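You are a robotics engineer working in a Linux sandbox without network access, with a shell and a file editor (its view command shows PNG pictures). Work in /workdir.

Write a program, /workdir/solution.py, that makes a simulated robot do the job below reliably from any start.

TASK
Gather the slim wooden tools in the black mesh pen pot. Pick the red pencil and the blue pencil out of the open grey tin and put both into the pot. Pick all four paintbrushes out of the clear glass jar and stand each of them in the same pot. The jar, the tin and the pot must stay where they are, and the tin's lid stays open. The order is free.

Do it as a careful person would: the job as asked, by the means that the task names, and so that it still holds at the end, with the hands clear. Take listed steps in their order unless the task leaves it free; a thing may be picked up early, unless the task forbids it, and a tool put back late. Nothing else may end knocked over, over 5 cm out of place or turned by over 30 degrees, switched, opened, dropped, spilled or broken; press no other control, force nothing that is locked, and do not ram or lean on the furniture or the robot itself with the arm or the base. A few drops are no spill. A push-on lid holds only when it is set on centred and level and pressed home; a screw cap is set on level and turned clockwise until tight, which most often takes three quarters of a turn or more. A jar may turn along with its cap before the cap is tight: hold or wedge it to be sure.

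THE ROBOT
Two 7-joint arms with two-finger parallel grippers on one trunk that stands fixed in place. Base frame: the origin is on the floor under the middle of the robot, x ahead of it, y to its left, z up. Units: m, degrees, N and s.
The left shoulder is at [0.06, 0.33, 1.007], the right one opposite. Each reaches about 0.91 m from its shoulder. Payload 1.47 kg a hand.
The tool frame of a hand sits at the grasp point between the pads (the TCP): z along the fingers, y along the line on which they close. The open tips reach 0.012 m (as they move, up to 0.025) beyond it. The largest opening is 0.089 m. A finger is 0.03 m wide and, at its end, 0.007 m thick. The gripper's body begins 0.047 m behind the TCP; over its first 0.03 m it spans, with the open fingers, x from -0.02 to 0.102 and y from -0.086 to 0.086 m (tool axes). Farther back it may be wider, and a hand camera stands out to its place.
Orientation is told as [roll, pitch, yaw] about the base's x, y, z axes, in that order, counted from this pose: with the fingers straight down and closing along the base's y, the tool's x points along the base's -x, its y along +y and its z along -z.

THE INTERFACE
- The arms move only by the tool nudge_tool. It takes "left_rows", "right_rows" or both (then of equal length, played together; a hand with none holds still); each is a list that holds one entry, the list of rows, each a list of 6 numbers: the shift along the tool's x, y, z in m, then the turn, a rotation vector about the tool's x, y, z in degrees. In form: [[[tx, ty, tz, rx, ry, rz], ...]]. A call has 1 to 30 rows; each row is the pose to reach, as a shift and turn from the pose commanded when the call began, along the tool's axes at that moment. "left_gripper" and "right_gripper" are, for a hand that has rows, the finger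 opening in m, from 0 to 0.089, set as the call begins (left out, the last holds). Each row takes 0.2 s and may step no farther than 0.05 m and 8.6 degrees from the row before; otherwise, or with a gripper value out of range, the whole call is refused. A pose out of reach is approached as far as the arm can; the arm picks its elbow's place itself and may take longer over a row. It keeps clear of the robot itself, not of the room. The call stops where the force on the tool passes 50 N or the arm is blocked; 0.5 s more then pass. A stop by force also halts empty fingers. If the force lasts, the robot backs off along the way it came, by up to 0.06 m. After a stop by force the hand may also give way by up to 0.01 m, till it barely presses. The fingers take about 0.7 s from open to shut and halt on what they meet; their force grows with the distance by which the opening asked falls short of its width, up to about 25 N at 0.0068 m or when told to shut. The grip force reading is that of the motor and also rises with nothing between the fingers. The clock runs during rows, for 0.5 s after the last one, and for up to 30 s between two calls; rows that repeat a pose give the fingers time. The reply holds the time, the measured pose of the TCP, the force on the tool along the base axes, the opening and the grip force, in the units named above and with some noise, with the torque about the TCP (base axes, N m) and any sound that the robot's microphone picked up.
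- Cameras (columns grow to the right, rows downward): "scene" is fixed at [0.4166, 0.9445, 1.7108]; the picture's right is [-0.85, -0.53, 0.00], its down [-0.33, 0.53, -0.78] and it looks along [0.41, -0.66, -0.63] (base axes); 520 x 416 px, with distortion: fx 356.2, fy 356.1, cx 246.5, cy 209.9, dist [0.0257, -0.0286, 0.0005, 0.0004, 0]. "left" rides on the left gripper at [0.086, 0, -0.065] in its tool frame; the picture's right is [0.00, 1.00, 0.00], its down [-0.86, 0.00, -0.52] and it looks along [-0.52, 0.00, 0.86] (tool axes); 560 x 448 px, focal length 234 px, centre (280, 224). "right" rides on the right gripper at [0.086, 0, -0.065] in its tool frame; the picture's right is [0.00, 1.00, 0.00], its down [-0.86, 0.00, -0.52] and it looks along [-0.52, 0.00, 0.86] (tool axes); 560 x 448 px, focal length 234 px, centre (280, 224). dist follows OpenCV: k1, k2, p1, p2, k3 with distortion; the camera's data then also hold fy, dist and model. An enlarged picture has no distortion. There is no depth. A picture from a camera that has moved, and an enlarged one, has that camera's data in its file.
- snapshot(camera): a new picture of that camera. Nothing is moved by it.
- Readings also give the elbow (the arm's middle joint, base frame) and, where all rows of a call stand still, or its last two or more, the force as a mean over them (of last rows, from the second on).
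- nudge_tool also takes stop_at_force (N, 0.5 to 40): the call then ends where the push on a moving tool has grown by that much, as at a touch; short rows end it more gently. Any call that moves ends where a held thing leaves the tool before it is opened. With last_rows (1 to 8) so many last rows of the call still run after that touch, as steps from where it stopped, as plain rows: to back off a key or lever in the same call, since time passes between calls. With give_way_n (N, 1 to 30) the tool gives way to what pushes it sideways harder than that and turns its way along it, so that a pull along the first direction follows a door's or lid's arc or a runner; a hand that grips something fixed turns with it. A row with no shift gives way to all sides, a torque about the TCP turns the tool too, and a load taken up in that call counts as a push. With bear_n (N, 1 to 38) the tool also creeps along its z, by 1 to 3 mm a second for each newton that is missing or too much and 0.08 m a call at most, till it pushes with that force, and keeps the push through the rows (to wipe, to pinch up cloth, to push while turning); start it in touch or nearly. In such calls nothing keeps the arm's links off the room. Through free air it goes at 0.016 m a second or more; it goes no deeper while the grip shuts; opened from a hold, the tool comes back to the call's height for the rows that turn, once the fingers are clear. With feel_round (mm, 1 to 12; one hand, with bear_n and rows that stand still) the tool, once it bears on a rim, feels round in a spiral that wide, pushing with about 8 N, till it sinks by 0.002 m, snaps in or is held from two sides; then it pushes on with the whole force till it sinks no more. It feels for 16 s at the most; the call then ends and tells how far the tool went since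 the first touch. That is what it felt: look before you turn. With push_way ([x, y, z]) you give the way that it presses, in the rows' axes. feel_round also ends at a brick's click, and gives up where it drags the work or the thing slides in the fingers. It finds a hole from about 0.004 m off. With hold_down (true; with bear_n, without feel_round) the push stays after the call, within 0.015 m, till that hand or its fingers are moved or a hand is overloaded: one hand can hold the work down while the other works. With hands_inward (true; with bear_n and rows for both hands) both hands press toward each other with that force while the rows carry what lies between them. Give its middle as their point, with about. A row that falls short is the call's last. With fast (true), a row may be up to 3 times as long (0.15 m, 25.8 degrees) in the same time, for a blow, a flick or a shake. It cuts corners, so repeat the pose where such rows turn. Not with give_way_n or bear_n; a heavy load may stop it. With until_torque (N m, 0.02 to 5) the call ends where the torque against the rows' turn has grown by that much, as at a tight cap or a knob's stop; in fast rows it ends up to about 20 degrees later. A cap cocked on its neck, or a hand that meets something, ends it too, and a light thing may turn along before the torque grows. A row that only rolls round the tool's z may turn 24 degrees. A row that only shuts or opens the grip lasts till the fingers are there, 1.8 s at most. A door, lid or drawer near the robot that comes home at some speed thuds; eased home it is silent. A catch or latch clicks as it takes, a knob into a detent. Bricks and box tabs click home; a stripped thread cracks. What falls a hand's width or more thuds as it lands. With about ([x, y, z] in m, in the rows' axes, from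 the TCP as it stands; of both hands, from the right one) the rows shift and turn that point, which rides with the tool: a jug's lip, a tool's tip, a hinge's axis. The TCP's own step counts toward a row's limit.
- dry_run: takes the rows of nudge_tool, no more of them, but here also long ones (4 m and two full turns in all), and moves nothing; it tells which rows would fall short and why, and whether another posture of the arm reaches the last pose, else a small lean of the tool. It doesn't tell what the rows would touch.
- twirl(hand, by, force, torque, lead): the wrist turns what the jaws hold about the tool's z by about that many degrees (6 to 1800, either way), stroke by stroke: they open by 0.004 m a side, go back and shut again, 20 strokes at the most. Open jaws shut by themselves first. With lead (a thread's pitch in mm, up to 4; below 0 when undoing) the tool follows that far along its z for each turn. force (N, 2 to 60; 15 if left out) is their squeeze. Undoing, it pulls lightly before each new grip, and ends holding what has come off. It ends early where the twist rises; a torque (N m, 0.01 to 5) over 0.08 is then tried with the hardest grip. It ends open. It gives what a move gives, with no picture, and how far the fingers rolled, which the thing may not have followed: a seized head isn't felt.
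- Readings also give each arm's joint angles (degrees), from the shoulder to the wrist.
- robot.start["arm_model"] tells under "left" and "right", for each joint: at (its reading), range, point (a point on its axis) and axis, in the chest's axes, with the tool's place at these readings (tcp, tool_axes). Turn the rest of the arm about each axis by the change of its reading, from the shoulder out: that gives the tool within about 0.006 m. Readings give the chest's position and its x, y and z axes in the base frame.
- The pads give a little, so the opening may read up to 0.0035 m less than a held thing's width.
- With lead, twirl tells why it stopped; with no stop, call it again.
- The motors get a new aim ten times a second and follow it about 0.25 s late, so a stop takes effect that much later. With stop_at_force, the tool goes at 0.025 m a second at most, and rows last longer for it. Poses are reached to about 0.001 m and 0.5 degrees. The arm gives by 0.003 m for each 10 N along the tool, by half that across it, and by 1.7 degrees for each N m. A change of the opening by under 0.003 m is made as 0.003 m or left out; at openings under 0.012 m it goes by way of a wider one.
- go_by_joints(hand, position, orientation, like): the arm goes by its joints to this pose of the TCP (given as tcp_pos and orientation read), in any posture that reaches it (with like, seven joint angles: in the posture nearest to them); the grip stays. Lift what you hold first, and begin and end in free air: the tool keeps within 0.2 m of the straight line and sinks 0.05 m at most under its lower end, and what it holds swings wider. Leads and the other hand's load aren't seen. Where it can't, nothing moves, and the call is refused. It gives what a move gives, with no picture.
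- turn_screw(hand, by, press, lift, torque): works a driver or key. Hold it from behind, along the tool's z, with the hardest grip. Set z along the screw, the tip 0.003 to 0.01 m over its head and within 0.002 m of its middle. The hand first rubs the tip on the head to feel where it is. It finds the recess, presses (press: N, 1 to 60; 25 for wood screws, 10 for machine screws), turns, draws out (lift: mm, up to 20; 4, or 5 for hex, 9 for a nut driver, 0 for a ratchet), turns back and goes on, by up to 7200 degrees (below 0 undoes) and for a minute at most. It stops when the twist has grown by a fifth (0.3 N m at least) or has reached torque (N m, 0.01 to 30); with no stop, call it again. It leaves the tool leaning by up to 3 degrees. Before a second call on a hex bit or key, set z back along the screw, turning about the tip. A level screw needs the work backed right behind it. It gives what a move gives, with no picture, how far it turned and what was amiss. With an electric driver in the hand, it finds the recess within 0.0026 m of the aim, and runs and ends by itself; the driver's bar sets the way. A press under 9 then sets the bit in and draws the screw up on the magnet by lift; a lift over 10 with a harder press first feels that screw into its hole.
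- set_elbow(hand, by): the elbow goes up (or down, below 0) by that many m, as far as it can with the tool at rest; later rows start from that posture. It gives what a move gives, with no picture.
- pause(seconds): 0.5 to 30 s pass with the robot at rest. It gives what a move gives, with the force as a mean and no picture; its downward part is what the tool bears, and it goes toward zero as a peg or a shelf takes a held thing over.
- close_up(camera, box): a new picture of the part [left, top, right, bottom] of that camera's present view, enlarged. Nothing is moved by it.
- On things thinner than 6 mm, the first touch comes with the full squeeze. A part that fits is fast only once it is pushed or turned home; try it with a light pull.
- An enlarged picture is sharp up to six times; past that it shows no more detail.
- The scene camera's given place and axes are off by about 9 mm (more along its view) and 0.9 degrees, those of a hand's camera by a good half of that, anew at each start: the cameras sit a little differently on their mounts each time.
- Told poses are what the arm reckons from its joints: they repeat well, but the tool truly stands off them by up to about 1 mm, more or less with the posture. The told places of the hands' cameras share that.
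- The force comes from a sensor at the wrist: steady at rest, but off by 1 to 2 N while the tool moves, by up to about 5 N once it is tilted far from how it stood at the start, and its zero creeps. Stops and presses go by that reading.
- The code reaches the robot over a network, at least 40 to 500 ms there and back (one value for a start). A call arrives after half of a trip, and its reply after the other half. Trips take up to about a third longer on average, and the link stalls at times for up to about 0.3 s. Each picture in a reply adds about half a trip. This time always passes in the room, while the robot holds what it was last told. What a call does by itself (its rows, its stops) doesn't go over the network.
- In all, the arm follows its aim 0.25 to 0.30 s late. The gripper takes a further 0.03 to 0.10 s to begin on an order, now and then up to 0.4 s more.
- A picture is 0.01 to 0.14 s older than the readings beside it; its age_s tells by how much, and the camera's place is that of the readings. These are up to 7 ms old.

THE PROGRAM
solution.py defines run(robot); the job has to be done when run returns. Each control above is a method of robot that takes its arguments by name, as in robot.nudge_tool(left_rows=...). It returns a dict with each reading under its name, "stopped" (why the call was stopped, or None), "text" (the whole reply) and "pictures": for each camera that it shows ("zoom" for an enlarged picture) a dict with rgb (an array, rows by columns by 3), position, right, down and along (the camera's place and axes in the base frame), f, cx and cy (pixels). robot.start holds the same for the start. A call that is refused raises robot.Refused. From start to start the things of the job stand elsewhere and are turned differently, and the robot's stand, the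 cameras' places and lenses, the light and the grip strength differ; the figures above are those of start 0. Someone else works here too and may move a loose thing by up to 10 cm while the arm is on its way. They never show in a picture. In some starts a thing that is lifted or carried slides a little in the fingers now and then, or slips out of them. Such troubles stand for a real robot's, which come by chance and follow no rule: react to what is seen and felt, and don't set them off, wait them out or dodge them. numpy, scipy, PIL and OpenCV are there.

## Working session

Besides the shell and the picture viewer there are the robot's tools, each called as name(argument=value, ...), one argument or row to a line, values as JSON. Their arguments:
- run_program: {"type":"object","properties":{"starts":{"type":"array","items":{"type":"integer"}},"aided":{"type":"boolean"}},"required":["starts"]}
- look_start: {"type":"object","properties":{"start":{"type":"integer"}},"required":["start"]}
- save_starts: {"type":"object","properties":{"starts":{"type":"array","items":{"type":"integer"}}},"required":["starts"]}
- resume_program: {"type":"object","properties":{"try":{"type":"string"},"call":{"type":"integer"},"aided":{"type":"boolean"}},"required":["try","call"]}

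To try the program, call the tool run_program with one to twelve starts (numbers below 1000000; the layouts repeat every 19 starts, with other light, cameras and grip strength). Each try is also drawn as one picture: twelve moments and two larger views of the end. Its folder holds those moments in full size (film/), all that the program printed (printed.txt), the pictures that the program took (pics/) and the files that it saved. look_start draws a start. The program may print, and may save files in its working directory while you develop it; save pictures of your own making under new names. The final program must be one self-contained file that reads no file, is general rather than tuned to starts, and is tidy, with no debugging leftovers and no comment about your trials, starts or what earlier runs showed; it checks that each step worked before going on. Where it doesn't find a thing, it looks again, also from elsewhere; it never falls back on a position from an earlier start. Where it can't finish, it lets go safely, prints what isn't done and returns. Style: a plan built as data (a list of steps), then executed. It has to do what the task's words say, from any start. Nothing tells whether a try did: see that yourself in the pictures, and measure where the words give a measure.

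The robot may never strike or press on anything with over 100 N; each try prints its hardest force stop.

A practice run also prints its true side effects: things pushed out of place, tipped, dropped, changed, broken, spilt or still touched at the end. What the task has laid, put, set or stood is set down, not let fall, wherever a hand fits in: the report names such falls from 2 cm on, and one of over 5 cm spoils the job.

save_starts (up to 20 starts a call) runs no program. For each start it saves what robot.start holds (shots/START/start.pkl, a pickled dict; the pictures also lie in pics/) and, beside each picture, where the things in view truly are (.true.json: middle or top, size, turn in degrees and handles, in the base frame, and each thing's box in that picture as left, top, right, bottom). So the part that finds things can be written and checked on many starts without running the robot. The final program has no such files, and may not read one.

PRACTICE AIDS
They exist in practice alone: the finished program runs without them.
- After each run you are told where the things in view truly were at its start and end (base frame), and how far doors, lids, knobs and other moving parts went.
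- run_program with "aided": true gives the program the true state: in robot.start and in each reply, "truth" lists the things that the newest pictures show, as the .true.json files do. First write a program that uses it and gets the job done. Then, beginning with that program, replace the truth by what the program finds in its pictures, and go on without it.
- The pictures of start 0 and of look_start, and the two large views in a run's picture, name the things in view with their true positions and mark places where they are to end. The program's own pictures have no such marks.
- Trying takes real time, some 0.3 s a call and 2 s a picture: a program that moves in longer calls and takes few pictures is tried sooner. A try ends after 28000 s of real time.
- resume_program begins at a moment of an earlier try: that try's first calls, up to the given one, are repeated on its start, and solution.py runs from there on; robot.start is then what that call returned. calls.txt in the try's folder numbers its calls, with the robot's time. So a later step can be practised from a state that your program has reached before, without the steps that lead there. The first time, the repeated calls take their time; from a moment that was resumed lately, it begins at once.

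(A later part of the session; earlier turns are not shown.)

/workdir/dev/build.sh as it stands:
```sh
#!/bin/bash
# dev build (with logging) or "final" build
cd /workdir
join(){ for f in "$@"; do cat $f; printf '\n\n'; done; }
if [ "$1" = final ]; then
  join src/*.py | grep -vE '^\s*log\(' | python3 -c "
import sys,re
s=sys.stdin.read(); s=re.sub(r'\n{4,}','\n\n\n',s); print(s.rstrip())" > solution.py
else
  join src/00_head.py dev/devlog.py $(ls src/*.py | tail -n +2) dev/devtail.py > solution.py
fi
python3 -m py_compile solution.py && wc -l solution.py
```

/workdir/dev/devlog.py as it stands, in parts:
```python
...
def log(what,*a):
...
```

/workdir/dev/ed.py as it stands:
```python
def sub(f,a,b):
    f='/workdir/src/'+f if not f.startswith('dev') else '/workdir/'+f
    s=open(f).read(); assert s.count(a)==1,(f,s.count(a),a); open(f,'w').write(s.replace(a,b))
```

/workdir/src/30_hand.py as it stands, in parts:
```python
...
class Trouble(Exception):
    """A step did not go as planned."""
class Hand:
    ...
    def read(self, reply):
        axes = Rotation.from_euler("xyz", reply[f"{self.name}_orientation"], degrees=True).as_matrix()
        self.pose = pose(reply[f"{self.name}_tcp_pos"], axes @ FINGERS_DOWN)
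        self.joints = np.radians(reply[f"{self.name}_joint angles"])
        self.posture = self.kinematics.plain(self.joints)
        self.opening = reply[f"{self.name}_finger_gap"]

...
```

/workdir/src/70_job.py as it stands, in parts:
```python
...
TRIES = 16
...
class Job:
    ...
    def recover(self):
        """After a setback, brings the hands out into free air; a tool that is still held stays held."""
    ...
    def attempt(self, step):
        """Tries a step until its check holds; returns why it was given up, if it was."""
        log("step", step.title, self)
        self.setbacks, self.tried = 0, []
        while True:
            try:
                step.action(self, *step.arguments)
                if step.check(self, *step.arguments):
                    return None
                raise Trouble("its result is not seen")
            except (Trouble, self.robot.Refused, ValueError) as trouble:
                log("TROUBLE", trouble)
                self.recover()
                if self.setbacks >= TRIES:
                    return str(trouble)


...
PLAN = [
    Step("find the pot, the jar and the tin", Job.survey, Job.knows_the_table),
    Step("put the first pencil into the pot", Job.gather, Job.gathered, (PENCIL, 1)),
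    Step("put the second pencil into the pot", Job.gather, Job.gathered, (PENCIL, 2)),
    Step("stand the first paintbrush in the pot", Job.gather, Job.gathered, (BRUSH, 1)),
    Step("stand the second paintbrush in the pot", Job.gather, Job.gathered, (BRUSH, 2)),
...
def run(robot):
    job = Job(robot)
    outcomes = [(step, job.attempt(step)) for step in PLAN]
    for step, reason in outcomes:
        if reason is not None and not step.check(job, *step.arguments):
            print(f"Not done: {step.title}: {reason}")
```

View /workdir/runs/031_start101/film.png

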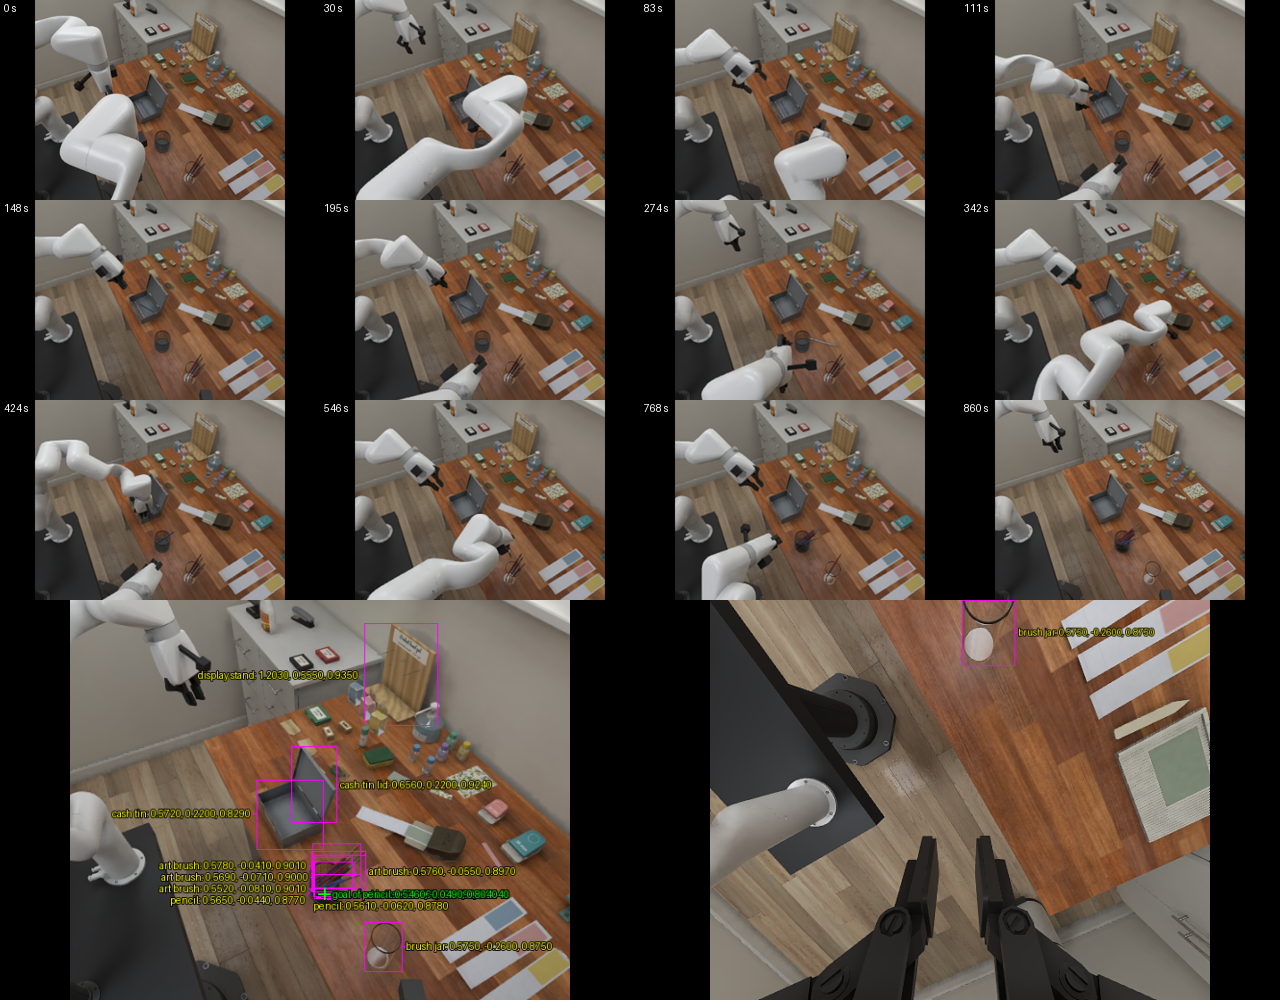

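```bash
cd /workdir && grep -h 'left the' runs/030_start83/log.txt | cut -c1-300; cat dev/x_slip.py; cat dev/xbuild.sh; grep -n "was stopped" src/*.py
```

```text
    play l t=229.1 [597, 138, 943] miss 154.2 63.1 gap 0.0 F [-0.6, 0.3, 0.4] [48, 21, -25, 99, -12, 61, -28] stopped in row 9 (left hand): the held thing left the tool; the commanded pose is now the measured one 
_play=Hand.play; SL={'n':0,'rng':None}
def play(self,path,opening=None,**o):
    if SL['rng'] is None: SL['rng']=np.random.default_rng(int(time.time()*1000)%100000+int(abs(self.robot.start['left_tcp_pos'][0])*1e4))
    r=SL['rng']
    if self.held and opening is None and len(path)>3 and SL['n']<4 and r.random()<0.02*min(len(path),14):
        SL['n']+=1; k=r.integers(2,len(path))
        st=_play(self,path[:k],**o)
        if st: return st
        note('FORCED SLIP',sdesc(self.held.moved(self.pose)))
        _play(self,[self.aim]*5,0.03); _play(self,[self.aim]*5,0.0); return 'slipped'
    return _play(self,path,opening,**o)
Hand.play=play
#!/bin/bash
cd /workdir; dev/build.sh; python3 - "$1" <<'P'
import sys
s=open('/workdir/solution.py').read()
s=s.replace("def run(robot):\n    try: _run",open(sys.argv[1]).read()+"def run(robot):\n    try: _run")
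open('/workdir/solution.py','w').write(s)
P
python3 -m py_compile solution.py
src/30_hand.py:53:        """Goes through the poses, one to a row; returns why it was stopped, if it was."""
src/30_hand.py:178:            raise Trouble(f"the {self.name} hand was stopped on its way")
src/30_hand.py:193:            raise Trouble(f"the {self.name} hand was stopped on its way")
```

```bash
cd /workdir && python3 - <<'E'
s=open('src/30_hand.py').read()
s=s.replace('''raise Trouble(f"the {self.name} hand was stopped on its way")''','''raise Trouble(f"the {self.name} hand did not get there ({stopped})")''')
open('src/30_hand.py','w').write(s)
exec(open('dev/ed.py').read())
sub('70_job.py','''        """Tries a step until its check holds; returns why it was given up, if it was."""
        log("step", step.title, self)
        self.setbacks, self.tried = 0, []
        while True:
            try:
                step.action(self, *step.arguments)
                if step.check(self, *step.arguments):
                    return None
                raise Trouble("its result is not seen")
            except (Trouble, self.robot.Refused, ValueError) as trouble:
                log("TROUBLE", trouble)
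                self.recover()
                if self.setbacks >= TRIES:
                    return str(trouble)
''','''        """Tries a step until its check holds; tells whether it came to that."""
        log("step", step.title, self)
        self.setbacks, self.tried = 0, []
        while self.setbacks < TRIES:
            try:
                step.action(self, *step.arguments)
                if step.check(self, *step.arguments):
                    return True
                raise Trouble("the result is not seen")
            except (Trouble, self.robot.Refused, ValueError) as trouble:
                log("TROUBLE", trouble)
                print(f"Setback in trying to {step.title}: {trouble}")
                self.recover()
        return False
''')
sub('70_job.py','''    outcomes = [(step, job.attempt(step)) for step in PLAN]
    for step, reason in outcomes:
        if reason is not None and not step.check(job, *step.arguments):
            print(f"Not done: {step.title}: {reason}")
''','''    given_up = [step for step in PLAN if not job.attempt(step)]
    for step in given_up:
        if not step.check(job, *step.arguments):   # a later step may have made up for it
            print(f"Not done: {step.title}")
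''')
E
dev/build.sh
```

```text
2053 solution.py
```

run_program(
  starts=[101,102,104,106,112,113,114,115,116,117,118,119],
  aided=true,
)

```text
start 101: the program ran to its end; ended at 634 s after 272 calls; force stops 0; side effects: none; picture: runs/032_start101/film.png
truly, at the start (base frame, m): art brush middle [0.581, -0.28, 0.926], turned -72.0 degrees; pen pot top [0.546, -0.049, 0.804], turned -58.0 degrees; display stand middle [1.203, 0.555, 0.935], turned -90.0 degrees; art brush middle [0.592, -0.274, 0.926], turned -40.0 degrees; art brush middle [0.597, -0.257, 0.926], turned 7.0 degrees; art brush middle [0.59, -0.247, 0.924], turned 4.0 degrees; pencil middle [0.572, 0.22, 0.806], turned -90.0 degrees; pencil middle [0.538, 0.22, 0.806], turned -90.0 degrees; cash tin lid middle [0.656, 0.22, 0.924], turned to 105.0 degrees (shut 0.0, open 105.0); pen pot middle [0.546, -0.049, 0.849], turned -58.0 degrees; cash tin middle [0.572, 0.22, 0.829], turned -90.0 degrees; brush jar middle [0.575, -0.26, 0.875], turned -90.0 degrees
truly, at the end (base frame, m): art brush middle [0.579, -0.052, 0.897], turned 13.0 degrees; pen pot top [0.547, -0.05, 0.804], turned -57.0 degrees; display stand middle [1.203, 0.555, 0.935], turned -90.0 degrees; art brush middle [0.571, -0.041, 0.9], turned 9.0 degrees; art brush middle [0.577, -0.06, 0.9], turned 9.0 degrees; art brush middle [0.572, -0.028, 0.9], turned 10.0 degrees; pencil middle [0.564, -0.048, 0.876], turned 15.0 degrees; pencil middle [0.561, -0.038, 0.877], turned 11.0 degrees; brush jar middle [0.575, -0.26, 0.875], turned -90.0 degrees; cash tin lid middle [0.656, 0.22, 0.924], turned to 105.0 degrees (shut 0.0, open 105.0); cash tin middle [0.572, 0.22, 0.829], turned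 -90.0 degrees
truly, parts that move: cash tin lid turns from 0 (shut) to 105 (open) degrees: 105 at the start, 105 to 105 on the way, 105 at the end; tag topper punch lever turns from 0 (shut) to 11 (open) degrees: -0 at the start, -0 to -0 on the way, -0 at the end

start 102: the program ran to its end; ended at 717 s after 325 calls; force stops 0; side effects: none; picture: runs/032_start102/film.png
truly, at the start (base frame, m): art brush middle [0.581, -0.23, 0.926], turned -72.0 degrees; pen pot top [0.631, -0.065, 0.804], turned -50.0 degrees; display stand middle [1.236, 0.654, 0.935], turned 91.0 degrees; art brush middle [0.592, -0.224, 0.926], turned -40.0 degrees; art brush middle [0.597, -0.207, 0.926], turned 7.0 degrees; art brush middle [0.59, -0.197, 0.924], turned 4.0 degrees; pencil middle [0.572, 0.27, 0.806], turned -90.0 degrees; pencil middle [0.538, 0.27, 0.806], turned -90.0 degrees; cash tin lid middle [0.656, 0.27, 0.924], turned to 105.0 degrees (shut 0.0, open 105.0); brush jar middle [0.575, -0.21, 0.875], turned -90.0 degrees; cash tin middle [0.572, 0.27, 0.829], turned -90.0 degrees
truly, at the end (base frame, m): art brush middle [0.662, -0.062, 0.897], turned 13.0 degrees; pen pot top [0.631, -0.065, 0.804], turned -50.0 degrees; display stand middle [1.236, 0.654, 0.935], turned 91.0 degrees; art brush middle [0.662, -0.07, 0.899], turned 8.0 degrees; art brush middle [0.654, -0.052, 0.9], turned 13.0 degrees; art brush middle [0.662, -0.079, 0.9], turned 7.0 degrees; pencil middle [0.646, -0.06, 0.876], turned 17.0 degrees; pencil middle [0.644, -0.047, 0.878], turned 13.0 degrees; cash tin lid middle [0.656, 0.27, 0.924], turned to 105.0 degrees (shut 0.0, open 105.0); brush jar middle [0.575, -0.21, 0.875], turned -90.0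 degrees; cash tin middle [0.572, 0.27, 0.829], turned -90.0 degrees
truly, parts that move: cash tin lid turns from 0 (shut) to 105 (open) degrees: 105 at the start, 105 to 105 on the way, 105 at the end; tag topper punch lever turns from 0 (shut) to 11 (open) degrees: -0 at the start, -0 to -0 on the way, -0 at the end
Setback in trying to put the second pencil into the pot: the left hand did not get there (stopped in row 15 (left hand): the held thing left the tool; the commanded pose is now the measured one)

start 104: the program ran to its end; ended at 689 s after 278 calls; force stops 0; side effects: none; picture: runs/032_start104/film.png
truly, at the start (base frame, m): art brush middle [0.681, -0.23, 0.926], turned -72.0 degrees; pen pot top [0.575, -0.178, 0.804], turned -169.0 degrees; display stand middle [1.334, 0.611, 0.935], turned -94.0 degrees; art brush middle [0.692, -0.224, 0.926], turned -40.0 degrees; art brush middle [0.697, -0.207, 0.926], turned 7.0 degrees; art brush middle [0.69, -0.196, 0.924], turned 4.0 degrees; pencil middle [0.672, 0.27, 0.806], turned -90.0 degrees; pencil middle [0.638, 0.27, 0.806], turned -90.0 degrees; pen pot middle [0.575, -0.178, 0.849], turned -169.0 degrees; brush jar middle [0.675, -0.21, 0.875], turned -90.0 degrees
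truly, at the end (base frame, m): art brush middle [0.606, -0.172, 0.896], turned 3.0 degrees; pen pot top [0.575, -0.178, 0.804], turned -170.0 degrees; display stand middle [1.334, 0.611, 0.935], turned -94.0 degrees; art brush middle [0.603, -0.163, 0.898], turned 6.0 degrees; art brush middle [0.6, -0.156, 0.9], turned 11.0 degrees; art brush middle [0.604, -0.195, 0.901], turned -1.0 degrees; pencil middle [0.591, -0.18, 0.876], turned 2.0 degrees; pencil middle [0.592, -0.188, 0.877], turned 2.0 degrees
truly, parts that move: cash tin lid turns from 0 (shut) to 105 (open) degrees: 105 at the start, 105 to 105 on the way, 105 at the end; tag topper punch lever turns from 0 (shut) to 11 (open) degrees: -0 at the start, -0 to -0 on the way, -0 at the end

start 106: the program ran to its end; ended at 626 s after 274 calls; force stops 0; side effects: none; picture: runs/032_start106/film.png
truly, at the start (base frame, m): art brush middle [0.581, -0.23, 0.926], turned -72.0 degrees; pen pot top [0.547, 0.039, 0.804], turned -68.0 degrees; display stand middle [1.169, 0.624, 0.935], turned 92.0 degrees; art brush middle [0.592, -0.224, 0.926], turned -40.0 degrees; art brush middle [0.597, -0.207, 0.926], turned 7.0 degrees; art brush middle [0.59, -0.197, 0.924], turned 4.0 degrees; pencil middle [0.572, 0.27, 0.806], turned -90.0 degrees; pencil middle [0.538, 0.27, 0.806], turned -90.0 degrees; pen pot middle [0.547, 0.039, 0.849], turned -68.0 degrees; cash tin lid middle [0.656, 0.27, 0.924], turned to 105.0 degrees (shut 0.0, open 105.0)
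truly, at the end (base frame, m): art brush middle [0.577, 0.045, 0.898], turned 26.0 degrees; pen pot top [0.547, 0.039, 0.804], turned -68.0 degrees; display stand middle [1.169, 0.624, 0.935], turned 92.0 degrees; art brush middle [0.579, 0.037, 0.9], turned 23.0 degrees; art brush middle [0.566, 0.064, 0.899], turned 27.0 degrees; art brush middle [0.56, 0.069, 0.902], turned 29.0 degrees; pencil middle [0.562, 0.045, 0.876], turned 27.0 degrees; pencil middle [0.558, 0.052, 0.877], turned 26.0 degrees; cash tin lid middle [0.656, 0.27, 0.924], turned to 105.0 degrees (shut 0.0, open 105.0); brush jar middle [0.575, -0.21, 0.875], turned -90.0 degrees; cash tin middle [0.572, 0.27, 0.829], turned -90.0 degrees
truly, parts that move: cash tin lid turns from 0 (shut) to 105 (open) degrees: 105 at the start, 105 to 105 on the way, 105 at the end; tag topper punch lever turns from 0 (shut) to 11 (open) degrees: -0 at the start, -0 to -0 on the way, -0 at the end

start 112: the program ran to its end; ended at 685 s after 281 calls; force stops 0; side effects: none; picture: runs/032_start112/film.png
truly, at the start (base frame, m): art brush middle [0.581, -0.23, 0.926], turned -72.0 degrees; pen pot top [0.612, -0.044, 0.804], turned -100.0 degrees; display stand middle [1.203, 0.605, 0.935], turned -90.0 degrees; art brush middle [0.592, -0.224, 0.926], turned -40.0 degrees; art brush middle [0.597, -0.207, 0.926], turned 7.0 degrees; art brush middle [0.59, -0.197, 0.924], turned 4.0 degrees; pencil middle [0.572, 0.27, 0.806], turned -90.0 degrees; pencil middle [0.538, 0.27, 0.806], turned -90.0 degrees; cash tin lid middle [0.656, 0.27, 0.924], turned to 105.0 degrees (shut 0.0, open 105.0); pen pot middle [0.612, -0.044, 0.849], turned -100.0 degrees; cash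 tin middle [0.572, 0.27, 0.829], turned -90.0 degrees; brush jar middle [0.575, -0.21, 0.875], turned -90.0 degrees
truly, at the end (base frame, m): art brush middle [0.643, -0.047, 0.897], turned 6.0 degrees; pen pot top [0.612, -0.044, 0.804], turned -100.0 degrees; display stand middle [1.203, 0.605, 0.935], turned -90.0 degrees; art brush middle [0.637, -0.025, 0.899], turned 9.0 degrees; art brush middle [0.641, -0.056, 0.9], turned 4.0 degrees; art brush middle [0.633, -0.017, 0.902], turned 14.0 degrees; pencil middle [0.628, -0.042, 0.876], turned 10.0 degrees; pencil middle [0.627, -0.035, 0.876], turned 9.0 degrees; cash tin lid middle [0.656, 0.27, 0.924], turned to 105.0 degrees (shut 0.0, open 105.0); brush jar middle [0.575, -0.21, 0.875], turned -90.0 degrees; cash tin middle [0.572, 0.27, 0.829], turned -90.0 degrees
truly, parts that move: cash tin lid turns from 0 (shut) to 105 (open) degrees: 105 at the start, 105 to 105 on the way, 105 at the end; tag topper punch lever turns from 0 (shut) to 11 (open) degrees: -0 at the start, -0 to -0 on the way, -0 at the end

start 113: the program ran to its end; ended at 610 s after 271 calls; force stops 0; side effects: none; picture: runs/032_start113/film.png
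truly, at the start (base frame, m): art brush middle [0.631, -0.23, 0.926], turned -72.0 degrees; pen pot top [0.671, 0.062, 0.804], turned 151.0 degrees; display stand middle [1.22, 0.599, 0.935], turned 87.0 degrees; art brush middle [0.642, -0.224, 0.926], turned -40.0 degrees; art brush middle [0.647, -0.207, 0.926], turned 7.0 degrees; art brush middle [0.64, -0.197, 0.924], turned 4.0 degrees; pencil middle [0.622, 0.27, 0.806], turned -90.0 degrees; pencil middle [0.588, 0.27, 0.806], turned -90.0 degrees; cash tin lid middle [0.706, 0.27, 0.924], turned to 105.0 degrees (shut 0.0, open 105.0); cash tin middle [0.622, 0.27, 0.829], turned -90.0 degrees
truly, at the end (base frame, m): art brush middle [0.701, 0.071, 0.897], turned 27.0 degrees; pen pot top [0.671, 0.062, 0.804], turned 151.0 degrees; display stand middle [1.22, 0.599, 0.935], turned 87.0 degrees; art brush middle [0.703, 0.063, 0.899], turned 21.0 degrees; art brush middle [0.692, 0.077, 0.901], turned 20.0 degrees; art brush middle [0.704, 0.056, 0.901], turned 19.0 degrees; pencil middle [0.685, 0.07, 0.876], turned 30.0 degrees; pencil middle [0.682, 0.081, 0.879], turned 19.0 degrees; cash tin lid middle [0.706, 0.27, 0.924], turned to 105.0 degrees (shut 0.0, open 105.0); brush jar middle [0.625, -0.21, 0.875], turned -90.0 degrees; cash tin middle [0.622, 0.27, 0.829], turned -90.0 degrees
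truly, parts that move: cash tin lid turns from 0 (shut) to 105 (open) degrees: 105 at the start, 105 to 105 on the way, 105 at the end; tag topper punch lever turns from 0 (shut) to 11 (open) degrees: -0 at the start, -0 to -0 on the way, -0 at the end

start 114: the program ran to its end; ended at 670 s after 276 calls; force stops 0; side effects: none; picture: runs/032_start114/film.png
truly, at the start (base frame, m): art brush middle [0.681, -0.28, 0.926], turned -72.0 degrees; pen pot top [0.579, -0.202, 0.804], turned 10.0 degrees; display stand middle [1.288, 0.561, 0.935], turned 101.0 degrees; art brush middle [0.692, -0.274, 0.926], turned -40.0 degrees; art brush middle [0.697, -0.257, 0.926], turned 7.0 degrees; art brush middle [0.69, -0.246, 0.924], turned 4.0 degrees; pencil middle [0.672, 0.22, 0.806], turned -90.0 degrees; pencil middle [0.638, 0.22, 0.806], turned -90.0 degrees; pen pot middle [0.579, -0.202, 0.849], turned 10.0 degrees
truly, at the end (base frame, m): art brush middle [0.608, -0.213, 0.897], turned -9.0 degrees; pen pot top [0.579, -0.202, 0.804], turned 10.0 degrees; display stand middle [1.288, 0.561, 0.935], turned 101.0 degrees; art brush middle [0.604, -0.219, 0.899], turned -16.0 degrees; art brush middle [0.604, -0.193, 0.901], turned -2.0 degrees; art brush middle [0.601, -0.227, 0.9], turned -19.0 degrees; pencil middle [0.595, -0.203, 0.876], turned -7.0 degrees; pencil middle [0.598, -0.193, 0.878], turned -12.0 degrees; pen pot middle [0.579, -0.202, 0.849], turned 10.0 degrees; brush jar middle [0.675, -0.26, 0.875], turned -90.0 degrees
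truly, parts that move: cash tin lid turns from 0 (shut) to 105 (open) degrees: 105 at the start, 105 to 105 on the way, 105 at the end; tag topper punch lever turns from 0 (shut) to 11 (open) degrees: -0 at the start, -0 to -0 on the way, -0 at the end

start 115: the program ran to its end; ended at 612 s after 275 calls; force stops 0; side effects: none; picture: runs/032_start115/film.png
truly, at the start (base frame, m): art brush middle [0.631, -0.23, 0.926], turned -72.0 degrees; pen pot top [0.556, 0.093, 0.804], turned -180.0 degrees; display stand middle [1.253, 0.605, 0.935], turned -90.0 degrees; art brush middle [0.642, -0.224, 0.926], turned -40.0 degrees; art brush middle [0.647, -0.207, 0.926], turned 7.0 degrees; art brush middle [0.64, -0.197, 0.924], turned 4.0 degrees; pencil middle [0.622, 0.27, 0.806], turned -90.0 degrees; pencil middle [0.588, 0.27, 0.806], turned -90.0 degrees; pen pot middle [0.556, 0.093, 0.849], turned -180.0 degrees; cash tin lid middle [0.706, 0.27, 0.924], turned to 105.0 degrees (shut 0.0, open 105.0)
truly, at the end (base frame, m): art brush middle [0.585, 0.103, 0.898], turned 29.0 degrees; pen pot top [0.556, 0.093, 0.804], turned -180.0 degrees; display stand middle [1.253, 0.605, 0.935], turned -90.0 degrees; art brush middle [0.587, 0.095, 0.899], turned 25.0 degrees; art brush middle [0.577, 0.114, 0.898], turned 34.0 degrees; art brush middle [0.588, 0.088, 0.901], turned 20.0 degrees; pencil middle [0.57, 0.101, 0.876], turned 32.0 degrees; pencil middle [0.561, 0.114, 0.878], turned 34.0 degrees; cash tin lid middle [0.706, 0.27, 0.924], turned to 105.0 degrees (shut 0.0, open 105.0); brush jar middle [0.625, -0.21, 0.875], turned -90.0 degrees; cash tin middle [0.622, 0.27, 0.829], turned -90.0 degrees
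truly, parts that move: cash tin lid turns from 0 (shut) to 105 (open) degrees: 105 at the start, 105 to 105 on the way, 105 at the end; tag topper punch lever turns from 0 (shut) to 11 (open) degrees: -0 at the start, -0 to -0 on the way, -0 at the end

start 116: the program ran to its end; ended at 970 s after 345 calls; force stops 0; side effects: none; picture: runs/032_start116/film.png
truly, at the start (base frame, m): art brush middle [0.631, -0.18, 0.926], turned -72.0 degrees; pen pot top [0.664, 0.021, 0.804], turned 79.0 degrees; display stand middle [1.242, 0.699, 0.935], turned 88.0 degrees; art brush middle [0.642, -0.174, 0.926], turned -40.0 degrees; art brush middle [0.647, -0.157, 0.926], turned 7.0 degrees; art brush middle [0.64, -0.147, 0.924], turned 4.0 degrees; pencil middle [0.622, 0.32, 0.806], turned -90.0 degrees; pencil middle [0.588, 0.32, 0.806], turned -90.0 degrees
truly, at the end (base frame, m): art brush middle [0.693, 0.027, 0.897], turned 18.0 degrees; display stand middle [1.242, 0.699, 0.935], turned 88.0 degrees; art brush middle [0.695, 0.019, 0.899], turned 14.0 degrees; art brush middle [0.685, 0.047, 0.9], turned 21.0 degrees; art brush middle [0.695, 0.012, 0.901], turned 9.0 degrees; pencil middle [0.678, 0.028, 0.876], turned 22.0 degrees; pencil middle [0.676, 0.035, 0.877], turned 22.0 degrees; cash tin lid middle [0.706, 0.32, 0.924], turned to 105.0 degrees (shut 0.0, open 105.0); cash tin middle [0.622, 0.32, 0.829], turned -90.0 degrees
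truly, parts that move: cash tin lid turns from 0 (shut) to 105 (open) degrees: 105 at the start, 105 to 105 on the way, 105 at the end; tag topper punch lever turns from 0 (shut) to 11 (open) degrees: -0 at the start, -0 to -0 on the way, -0 at the end
Setback in trying to stand the third paintbrush in the pot: the right hand did not get there (stopped in row 11 (right hand): the held thing left the tool; the commanded pose is now the measured one)

start 117: the program ran to its end; ended at 626 s after 274 calls; force stops 0; side effects: none; picture: runs/032_start117/film.png
truly, at the start (base frame, m): art brush middle [0.681, -0.23, 0.926], turned -72.0 degrees; pen pot top [0.647, 0.079, 0.804], turned 141.0 degrees; display stand middle [1.303, 0.605, 0.935], turned -90.0 degrees; art brush middle [0.692, -0.224, 0.926], turned -40.0 degrees; art brush middle [0.697, -0.207, 0.926], turned 7.0 degrees; art brush middle [0.69, -0.197, 0.924], turned 4.0 degrees; pencil middle [0.672, 0.27, 0.806], turned -90.0 degrees; pencil middle [0.638, 0.27, 0.806], turned -90.0 degrees; pen pot middle [0.647, 0.079, 0.849], turned 141.0 degrees; cash tin middle [0.672, 0.27, 0.829], turned -90.0 degrees
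truly, at the end (base frame, m): art brush middle [0.676, 0.089, 0.897], turned 32.0 degrees; pen pot top [0.647, 0.079, 0.804], turned 141.0 degrees; display stand middle [1.303, 0.605, 0.935], turned -90.0 degrees; art brush middle [0.662, 0.107, 0.899], turned 36.0 degrees; art brush middle [0.679, 0.077, 0.9], turned 29.0 degrees; art brush middle [0.653, 0.112, 0.902], turned 43.0 degrees; pencil middle [0.661, 0.087, 0.876], turned 37.0 degrees; pencil middle [0.657, 0.093, 0.876], turned 37.0 degrees
truly, parts that move: cash tin lid turns from 0 (shut) to 105 (open) degrees: 105 at the start, 105 to 105 on the way, 105 at the end; tag topper punch lever turns from 0 (shut) to 11 (open) degrees: -0 at the start, -0 to -0 on the way, -0 at the end

start 118: the program ran to its end; ended at 752 s after 316 calls; force stops 0; side effects: none; picture: runs/032_start118/film.png
truly, at the start (base frame, m): art brush middle [0.581, -0.23, 0.926], turned -72.0 degrees; pen pot top [0.614, -0.044, 0.804], turned -52.0 degrees; display stand middle [1.203, 0.605, 0.935], turned -90.0 degrees; art brush middle [0.592, -0.224, 0.926], turned -40.0 degrees; art brush middle [0.597, -0.207, 0.926], turned 7.0 degrees; art brush middle [0.59, -0.197, 0.924], turned 4.0 degrees; pencil middle [0.572, 0.27, 0.806], turned -90.0 degrees; pencil middle [0.538, 0.27, 0.806], turned -90.0 degrees; cash tin lid middle [0.656, 0.27, 0.924], turned to 105.0 degrees (shut 0.0, open 105.0)
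truly, at the end (base frame, m): art brush middle [0.627, -0.047, 0.896], turned 13.0 degrees; pen pot top [0.598, -0.057, 0.804], turned -51.0 degrees; display stand middle [1.203, 0.605, 0.935], turned -90.0 degrees; art brush middle [0.629, -0.054, 0.897], turned 7.0 degrees; art brush middle [0.629, -0.065, 0.901], turned 16.0 degrees; art brush middle [0.601, -0.025, 0.899], turned 57.0 degrees; pencil middle [0.611, -0.044, 0.877], turned 16.0 degrees; pencil middle [0.609, -0.037, 0.879], turned 16.0 degrees; cash tin lid middle [0.656, 0.27, 0.924], turned to 105.0 degrees (shut 0.0, open 105.0); brush jar middle [0.575, -0.21, 0.875], turned -90.0 degrees; cash tin middle [0.572, 0.27, 0.829], turned -90.0 degrees
truly, parts that move: cash tin lid turns from 0 (shut) to 105 (open) degrees: 105 at the start, 105 to 105 on the way, 105 at the end; tag topper punch lever turns from 0 (shut) to 11 (open) degrees: -0 at the start, -0 to -0 on the way, -0 at the end
Setback in trying to stand the fourth paintbrush in the pot: the red brush did not go down into the pot
Setback in trying to stand the fourth paintbrush in the pot: the red brush did not go down into the pot

start 119: the program ran to its end; ended at 842 s after 318 calls; force stops 0; side effects: none; picture: runs/032_start119/film.png
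truly, at the start (base frame, m): art brush middle [0.631, -0.23, 0.926], turned -72.0 degrees; pen pot top [0.634, -0.064, 0.804], turned 83.0 degrees; display stand middle [1.235, 0.604, 0.935], turned 95.0 degrees; art brush middle [0.642, -0.224, 0.926], turned -40.0 degrees; art brush middle [0.647, -0.207, 0.926], turned 7.0 degrees; art brush middle [0.64, -0.197, 0.924], turned 4.0 degrees; pencil middle [0.622, 0.27, 0.806], turned -90.0 degrees; pencil middle [0.588, 0.27, 0.806], turned -90.0 degrees; pen pot middle [0.634, -0.064, 0.849], turned 83.0 degrees; cash tin lid middle [0.706, 0.27, 0.924], turned to 105.0 degrees (shut 0.0, open 105.0); cash tin middle [0.622, 0.27, 0.829], turned -90.0 degrees
truly, at the end (base frame, m): art brush middle [0.665, -0.067, 0.897], turned 9.0 degrees; pen pot top [0.634, -0.064, 0.804], turned 83.0 degrees; display stand middle [1.235, 0.604, 0.935], turned 95.0 degrees; art brush middle [0.664, -0.076, 0.9], turned 8.0 degrees; art brush middle [0.66, -0.043, 0.9], turned 11.0 degrees; art brush middle [0.658, -0.056, 0.9], turned 6.0 degrees; pencil middle [0.649, -0.052, 0.876], turned 8.0 degrees; pencil middle [0.65, -0.063, 0.876], turned 12.0 degrees; cash tin lid middle [0.706, 0.27, 0.924], turned to 105.0 degrees (shut 0.0, open 105.0); brush jar middle [0.625, -0.21, 0.875], turned -90.0 degrees; cash tin middle [0.622, 0.27, 0.829], turned -90.0 degrees
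truly, parts that move: cash tin lid turns from 0 (shut) to 105 (open) degrees: 105 at the start, 105 to 105 on the way, 105 at the end; tag topper punch lever turns from 0 (shut) to 11 (open) degrees: -0 at the start, -0 to -0 on the way, -0 at the end
Setback in trying to put the first pencil into the pot: the blue pencil has been moved
Setback in trying to put the second pencil into the pot: there is no room to take the blue pencil
```

```bash
cd /workdir; awk '/fourth paintbrush/{f=1} f' runs/032_start118/log.txt | sed -E 's/ (jar|tin|lid|pencil)\[[^]]*\][0-9]*//g' | cut -c1-210 | awk '/grasp/{g=1} g' | head -90
```

```text
  grasp right c=1.2 at [589, -194, 991] head -23 down 47 q=[18, -2, 3, 127, -57, 35, 80] | grip 168.0 slant 36.0 way 1 depth 5.7 | red brush 1.21 foot[567, -203, 813] mid[590, -200, 923] lean 12 to 6 (real 870)
    play r t=605.6 [507, -159, 1086] miss 0.6 0.1 gap 0.0219 F [0.5, -0.5, 0.6] [0, -22, 29, 130, -33, 46, 64]  
  aim 0.96 side 0.0 along 0.0 pic 101
    play r t=608.1 [558, -180, 1028] miss 0.6 0.1 gap 0.0149 F [0.6, -0.6, 0.8] [-7, -11, 31, 130, -45, 37, 72]  
  aim 0.49 side -1.0 along 0.0 pic 102
    play r t=612.1 [590, -194, 991] miss 0.7 0.1 gap 0.0149 F [0.4, -0.6, 0.7] [-10, -2, 31, 128, -56, 34, 79]  
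    play r t=614.0 [590, -194, 991] miss 0.4 0.1 gap 0.0076 F [0.4, -0.5, 0.6] [-10, -2, 31, 128, -56, 34, 79]  
    play r t=617.4 [624, -189, 1157] miss 0.5 0.1 gap 0.0076 F [0.6, -0.5, 0.6] [-7, -3, 29, 104, -36, 52, 54]  
  placing right c=5.0 at [650, -17, 971] head -4 down 62 q=[35, 23, -4, 94, -23, 41, 36] | grip 168.0 slant 36.0 way 1 depth 5.7 | red brush 1.21 foot[588, -46, 805] mid[636, -27, 905] lean 27 to 22 (real 895)
    play r t=621.7 [678, -7, 1115] miss 1.2 0.2 gap 0.0076 F [0.6, -0.5, 0.7] [12, 32, 34, 62, -38, 71, 35]  
  load grip 166.8 slant 36.3 way 1 depth 7.4 | red brush 1.20 foot[616, -36, 951] mid[663, -17, 1051] lean 27 to 23 | pot [614, -47, 798] 0.48 pic 104
      truth brush[645, -39, 896]121 pot[614, -44, 804] brush[645, -47, 898]111 brush[644, -56, 900]56 brush[663, -15, 1051]97 pot[614, -44, 849]0
    play r t=625.0 [671, -10, 1075] miss 0.7 0.4 gap 0.0076 F [0.5, -0.3, 0.7] [9, 29, 34, 73, -38, 64, 38]  
  load grip 168.0 slant 36.3 way 1 depth 7.7 | red brush 1.20 foot[609, -40, 910] mid[656, -20, 1010] lean 27 to 23 | pot [615, -47, 798] 0.47 pic 106
      truth brush[645, -39, 896]121 pot[614, -44, 804] brush[645, -47, 898]111 brush[644, -56, 900]56 brush[656, -19, 1011]97 pot[614, -44, 849]0
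    play r t=630.6 [655, -15, 987] miss 18.0 0.1 gap 0.0076 F [0.5, -0.5, 0.5] [5, 28, 34, 89, -42, 51, 45] stopped in row 11 (right hand): the force on the tool changed by as much as was asked; the commanded p
  load grip 168.8 slant 32.2 way 1 depth 7.3 | red brush 0.83 foot[581, -46, 828] mid[636, -26, 924] lean 31 to 20 | pot [607, -48, 798] 0.49 pic 108
      truth brush[638, -41, 896]121 pot[607, -47, 804] brush[638, -49, 898]111 brush[638, -58, 900]56 brush[638, -25, 925]98 pot[607, -47, 849]0
  TROUBLE the red brush did not go down into the pot
    play r t=637.4 [678, -7, 1116] miss 0.7 0.6 gap 0.0076 F [0.3, -0.4, 0.6] [13, 32, 33, 61, -38, 72, 35]  
    play l t=640.3 [502, 94, 1102] miss 0.6 0.4 gap 0.0219 F [-0.1, 0.3, 0.3] [59, -27, -32, 138, 11, 22, 38]  
    play l t=645.7 [496, 88, 1103] miss 0.5 0.1 gap 0.0219 F [0.0, 0.2, 0.1] [90, -46, -58, 135, -36, 29, -77]  
    ELBOW 0.063
    play l t=647.5 [496, 88, 1102] miss 0.5 0.1 gap 0.0219 F [0.1, -0.2, 0.2] [56, -26, -29, 137, 21, 25, -118]  
    play l t=650.0 [443, 14, 1102] miss 1.0 0.3 gap 0.0219 F [0.3, 0.4, 0.2] [18, -27, 22, 140, -10, 20, -47]  
  vessel pot_score [607, -48, 798] 0.45 pic 112
  seen in pot blue brush 0.95 foot[577, -67, 805] mid[637, -58, 899] lean 33 to 9
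  seen in pot red brush 0.92 foot[574, -63, 805] mid[635, -42, 897] lean 35 to 19
  seen in pot black brush 0.87 foot[574, -61, 806] mid[637, -49, 898] lean 35 to 11
  seen in pot red pencil 0.91 foot[574, -43, 803] mid[617, -29, 876] lean 31 to 18
  seen in pot blue pencil 0.81 foot[569, -56, 810] mid[620, -36, 878] lean 39 to 22
      truth brush[638, -41, 896]121 pot[607, -47, 804] brush[638, -49, 898]111 brush[638, -58, 900]56 brush[660, -17, 1053]98 pot[607, -47, 849]0
  placing right c=7.2 at [632, -17, 974] head 67 down 54 q=[12, 20, 12, 102, 35, 37, -54] | grip 168.8 slant 32.2 way 1 depth 7.3 | red brush 0.83 foot[581, -48, 805] mid[618, -21, 908] lean 24 to 37 (real 962)
    play r t=659.1 [652, -2, 1119] miss 1.1 0.3 gap 0.0076 F [0.3, -0.3, 0.6] [-22, 33, 63, 78, -9, 55, -21]  
    ELBOW 0.023
    play r t=660.4 [654, -2, 1119] miss 1.5 0.2 gap 0.0076 F [0.3, -0.2, 0.8] [-6, 24, 37, 78, 11, 55, -32]  
    play l t=665.6 [481, 150, 1139] miss 0.5 0.5 gap 0.0219 F [0.3, -0.1, -0.1] [2, -31, 11, 133, 40, 46, 44]  
    play l t=667.1 [480, 162, 1151] miss 0.6 0.2 gap 0.0219 F [0.2, 0.0, -0.1] [0, -31, 8, 132, 46, 51, 60]  
  load grip 166.8 slant 33.4 way 1 depth 7.3 | red brush 1.20 foot[604, -31, 951] mid[640, -5, 1055] lean 23 to 35 | pot [608, -49, 798] 0.45 pic 114
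      truth brush[638, -41, 896]121 pot[607, -47, 804] brush[638, -49, 898]111 brush[638, -58, 900]56 brush[639, -5, 1054]82 pot[607, -47, 849]0
    play r t=670.7 [648, -8, 1078] miss 1.0 0.5 gap 0.0076 F [0.2, -0.4, 0.7] [-7, 22, 37, 86, 13, 50, -35]  
  load grip 166.7 slant 33.4 way 1 depth 7.0 | red brush 1.22 foot[598, -38, 911] mid[635, -11, 1014] lean 24 to 37 | pot [608, -49, 798] 0.44 pic 116
      truth brush[638, -41, 896]121 pot[607, -47, 804] brush[638, -49, 898]111 brush[638, -58, 900]56 brush[634, -11, 1014]82 pot[607, -47, 849]0
    play r t=676.2 [636, -16, 991] miss 19.6 0.3 gap 0.0076 F [0.4, -0.1, 0.6] [-9, 23, 38, 99, 16, 38, -42] stopped in row 11 (right hand): the force on the tool changed by as much as was asked; the commanded 
  load grip 166.8 slant 28.5 way 1 depth 7.3 | red brush 0.86 foot[578, -59, 831] mid[619, -23, 929] lean 29 to 41 | pot [598, -58, 798] 0.47 pic 118
      truth brush[629, -50, 897]121 pot[598, -57, 804] brush[629, -58, 898]112 brush[629, -67, 900]56 brush[619, -23, 929]82 pot[598, -57, 849]0
  TROUBLE the red brush did not go down into the pot
    play r t=683.1 [652, -3, 1118] miss 1.0 0.2 gap 0.0076 F [0.3, -0.3, 0.4] [-5, 24, 36, 79, 12, 55, -32]  
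    play l t=686.7 [612, 117, 1102] miss 0.6 0.2 gap 0.0219 F [0.3, 0.1, 0.2] [4, 16, 0, 87, 48, 79, -25]  
    play l t=689.8 [483, 76, 1102] miss 0.6 0.2 gap 0.0219 F [0.4, 0.1, 0.0] [15, -26, 12, 138, 44, 27, 22]  
    play l t=695.2 [477, 71, 1102] miss 0.9 0.2 gap 0.0219 F [0.2, -0.1, 0.1] [48, -27, -17, 140, 22, 22, -111]  
  vessel pot_score [598, -58, 798] 0.48 pic 122
  seen in pot blue brush 0.95 foot[570, -80, 804] mid[628, -67, 899] lean 32 to 12
  seen in pot red brush 0.97 foot[564, -74, 807] mid[626, -51, 898] lean 36 to 21
  seen in pot blue pencil 0.89 foot[561, -66, 812] mid[607, -48, 883] lean 35 to 21
  seen in pot red pencil 0.85 foot[564, -53, 802] mid[608, -40, 875] lean 32 to 16
      truth brush[629, -50, 897]121 pot[598, -57, 804] brush[629, -58, 898]112 brush[629, -67, 900]56 brush[636, -8, 1056]82 pot[598, -57, 849]0
  placing right c=7.4 at [614, -16, 967] head 60 down 57 q=[15, 16, 12, 108, 29, 32, -55] | grip 166.8 slant 28.5 way 1 depth 7.3 | red brush 0.86 foot[579, -76, 805] mid[606, -30, 904] lean 28 to 60 (real 1020
    play r t=701.2 [629, 9, 1111] miss 1.2 0.4 gap 0.0076 F [0.4, -0.2, 0.5] [-4, 18, 36, 86, 8, 51, -35]  
    play l t=706.4 [479, 142, 1141] miss 0.6 0.4 gap 0.0219 F [0.2, -0.1, 0.1] [12, -30, 2, 133, 41, 45, 26]  
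    play l t=708.3 [474, 155, 1152] miss 0.4 0.3 gap 0.0219 F [0.2, 0.0, 0.0] [5, -31, 5, 132, 44, 50, 61]  
  load grip 167.4 slant 28.2 way 1 depth 6.4 | red brush 1.19 foot[593, -51, 948] mid[621, -5, 1047] lean 29 to 59 | pot [599, -59, 798] 0.47 pic 124
      truth brush[629, -50, 897]121 pot[598, -57, 804] brush[629, -58, 898]112 brush[629, -67, 900]56 brush[620, -4, 1048]90 pot[598, -57, 849]0
    play r t=711.5 [627, 1, 1074] miss 0.6 0.4 gap 0.0076 F [0.4, -0.3, 0.4] [-6, 17, 36, 94, 11, 44, -38]  
  load grip 168.4 slant 28.4 way 1 depth 6.5 | red brush 1.18 foot[591, -58, 910] mid[618, -12, 1010] lean 28 to 59 | pot [598, -58, 798] 0.47 pic 126
      truth brush[629, -50, 897]121 pot[598, -57, 804] brush[629, -58, 898]112 brush[629, -67, 900]56 brush[619, -11, 1011]90 pot[598, -57, 849]0
    play r t=717.6 [615, -16, 969] miss 0.4 0.4 gap 0.0076 F [0.0, -0.3, 0.6] [-8, 19, 37, 108, 14, 29, -45]  
  load grip 168.3 slant 30.1 way 1 depth -1.9 | red brush 0.67 foot[584, -69, 797] mid[610, -25, 897] lean 27 to 60 | pot [599, -59, 798] 0.44 pic 128
      truth brush[628, -46, 898]120 pot[598, -57, 804] brush[631, -54, 899]108 brush[630, -68, 902]58 brush[606, -30, 906]90 pot[598, -57, 849]0
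    play r t=720.4 [615, -16, 969] miss 0.5 0.3 gap 0.0216 F [0.2, -0.2, 0.7] [-8, 19, 37, 108, 14, 29, -45]  
    play r t=724.7 [590, -59, 1044] miss 1.0 0.2 gap 0.0216 F [0.1, -0.5, 0.7] [-16, 5, 39, 110, 25, 41, -53]  
    play r t=728.9 [477, -185, 1102] miss 0.6 0.3 gap 0.0216 F [0.1, -0.3, 0.7] [-17, -38, 23, 142, 60, 47, 3]  
    play r t=734.4 [470, -177, 1102] miss 0.4 0.3 gap 0.0216 F [0.4, -0.5, 0.8] [10, -35, 2, 143, 44, 38, -134]  
    play r t=738.0 [460, -48, 1133] miss 1.6 0.2 gap 0.0216 F [0.3, -0.4, 0.8] [-10, -26, 44, 120, -2, 51, -81]  
    ELBOW 0.016
    play r t=739.3 [459, -48, 1134] miss 1.1 0.2 gap 0.0216 F [0.1, -0.5, 0.6] [9, -20, 29, 119, -14, 53, -72]  
  vessel pot_score [598, -58, 798] 0.40 pic 132
  seen in pot blue brush 1.12 foot[572, -81, 804] mid[629, -65, 900] lean 32 to 16
  seen in pot red brush 1.06 foot[561, -64, 805] mid[625, -47, 897] lean 36 to 14
  seen in pot red brush 1.13 foot[569, -80, 806] mid[600, -25, 899] lean 34 to 60
  seen in pot black brush 0.90 foot[569, -66, 804] mid[630, -55, 898] lean 34 to 10
  seen in pot blue pencil 0.90 foot[561, -58, 805] mid[608, -45, 876] lean 34 to 16
  seen in pot red pencil 0.93 foot[564, -49, 803] mid[607, -37, 876] lean 32 to 15
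      truth brush[627, -47, 896]120 pot[598, -57, 804] brush[629, -54, 897]107 brush[629, -65, 901]57 brush[601, -25, 899]91 pot[598, -57, 849]0
== take the hands away (real 1082 s, pic 132)
    play l t=748.1 [420, 451, 1170] miss 0.9 0.2 gap 0.0219 F [0.4, -0.2, 0.2] [15, -22, -32, 103, 3, 92, -76]  
    play r t=752.2 [420, -450, 1169] miss 0.8 0.3 gap 0.0216 F [0.1, -0.5, 0.8] [-10, -19, -14, 104, 10, 92, -83]  
end real 1095 s
```

```bash
cd /workdir && awk '/third paintbrush/{f=1} /fourth paintbrush/{f=0} f' runs/032_start118/log.txt | grep -E 'seen in pot|placing' | cut -c1-200; cat dev/rl.py | cut -c1-220; grep -lE 'stopped in row.*force on the tool changed' runs/03[02]*/log.txt | wc -l; for d in runs/02[78]_* runs/03[02]_*; do grep -A1 -E 'force on the tool changed' $d/log.txt | grep -B1 ' load ' | grep -oE 'miss [0-9.]+|[a-z]+ (brush|pencil) [0-9.]+ foot\[[^]]*\]' | tr '\n' ' ' | sed "s|^|$d |; s|$|\n|"; done
```

```text
  placing right c=5.2 at [628, -60, 989] head -17 down 25 q=[38, 14, 0, 114, -90, 47, -66] | grip 180.0 slant 12.0 way -1 depth 3.8 | blue brush 0.93 foot[603, -70, 805] mid[630, -67, 914] lean 14 to 
  seen in pot blue brush 1.15 foot[584, -66, 804] mid[644, -57, 899] lean 33 to 8
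  seen in pot red brush 1.07 foot[581, -60, 806] mid[643, -41, 898] lean 36 to 17
  seen in pot black brush 0.93 foot[581, -59, 806] mid[644, -47, 899] lean 35 to 11
  seen in pot blue pencil 0.92 foot[581, -55, 804] mid[627, -39, 875] lean 35 to 19
  seen in pot red pencil 0.89 foot[581, -38, 803] mid[626, -28, 876] lean 32 to 13
# loader for dev runs with meta.pkl
exec(open('/workdir/dev/off.py').read())
from PIL import Image
KINDS={'pencil':PENCIL,'brush':BRUSH}
def st(t): return Stick(KINDS[t[0]],*t[1:])
mm=lambda v:np.round(1000*np.asarray(v,float)).astype(int).tolist()
def sdesc(s): return '%s %.2f foot%s mid%s lean %.0f to %.0f'%(s.name,s.score,mm(s.foot),mm(s.middle),angle_between(s.axis,UP),azimuth_of(s.axis))
class Run:
    def __init__(s,d):
        s.d=d; s.meta=pickle.load(open(d+'/meta.pkl','rb')); s.events=s.meta['events']; s.table=s.meta['table']
        s.files=[f for f in sorted(glob.glob(d+'/pics/*.png'),key=lambda f:int(os.path.basename(f).split('_')[0])) if not os.path.basename(f).startswith('000_')]
        s.hands={}
        for n,(m,c) in s.meta['hands'].items():
            h=FH(n); h.mount_error=m; h.cast=c; s.hands[n]=h
    def pic(s,i):
        p=dict(s.meta['pics'][i]); p['rgb']=np.array(Image.open(s.files[i]).convert('RGB')); p['tag']=p['step']
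        P=mkpic(p,s.hands); P.robot=P.robot.astype(float); P.truth=p['truth']; return P
    def pics(s,a,b): return [s.pic(i) for i in range(a,b)]
def truths(p,name): return [np.array(t['centre']) for t in (p.truth or []) if t['name']==name and 'centre' in t]
24
runs/027_start56 miss 0.7 red pencil 0.91 foot[647, 66, 806] 
runs/027_start60 miss 18.8 blue brush 1.18 foot[624, 79, 825] 
runs/027_start62 miss 14.4 blue brush 1.01 foot[594, -60, 832] 
runs/028_start68 miss 18.2 blue brush 1.11 foot[518, 25, 829] 
runs/028_start75 miss 1.2 red pencil 0.89 foot[652, 46, 808] miss 2.8 blue pencil 0.96 foot[655, 48, 808] miss 16.6 blue brush 1.27 foot[649, 61, 823] 
runs/028_start78 miss 15.8 red brush 1.18 foot[642, 8, 823] 
runs/030_start84 miss 0.5 red pencil 0.85 foot[691, 82, 807] 
runs/030_start88 miss 9.1 red brush 1.15 foot[676, -62, 821] 
runs/032_start118 miss 18.0 red brush 0.83 foot[581, -46, 828] miss 19.6 red brush 0.86 foot[578, -59, 831] 
```

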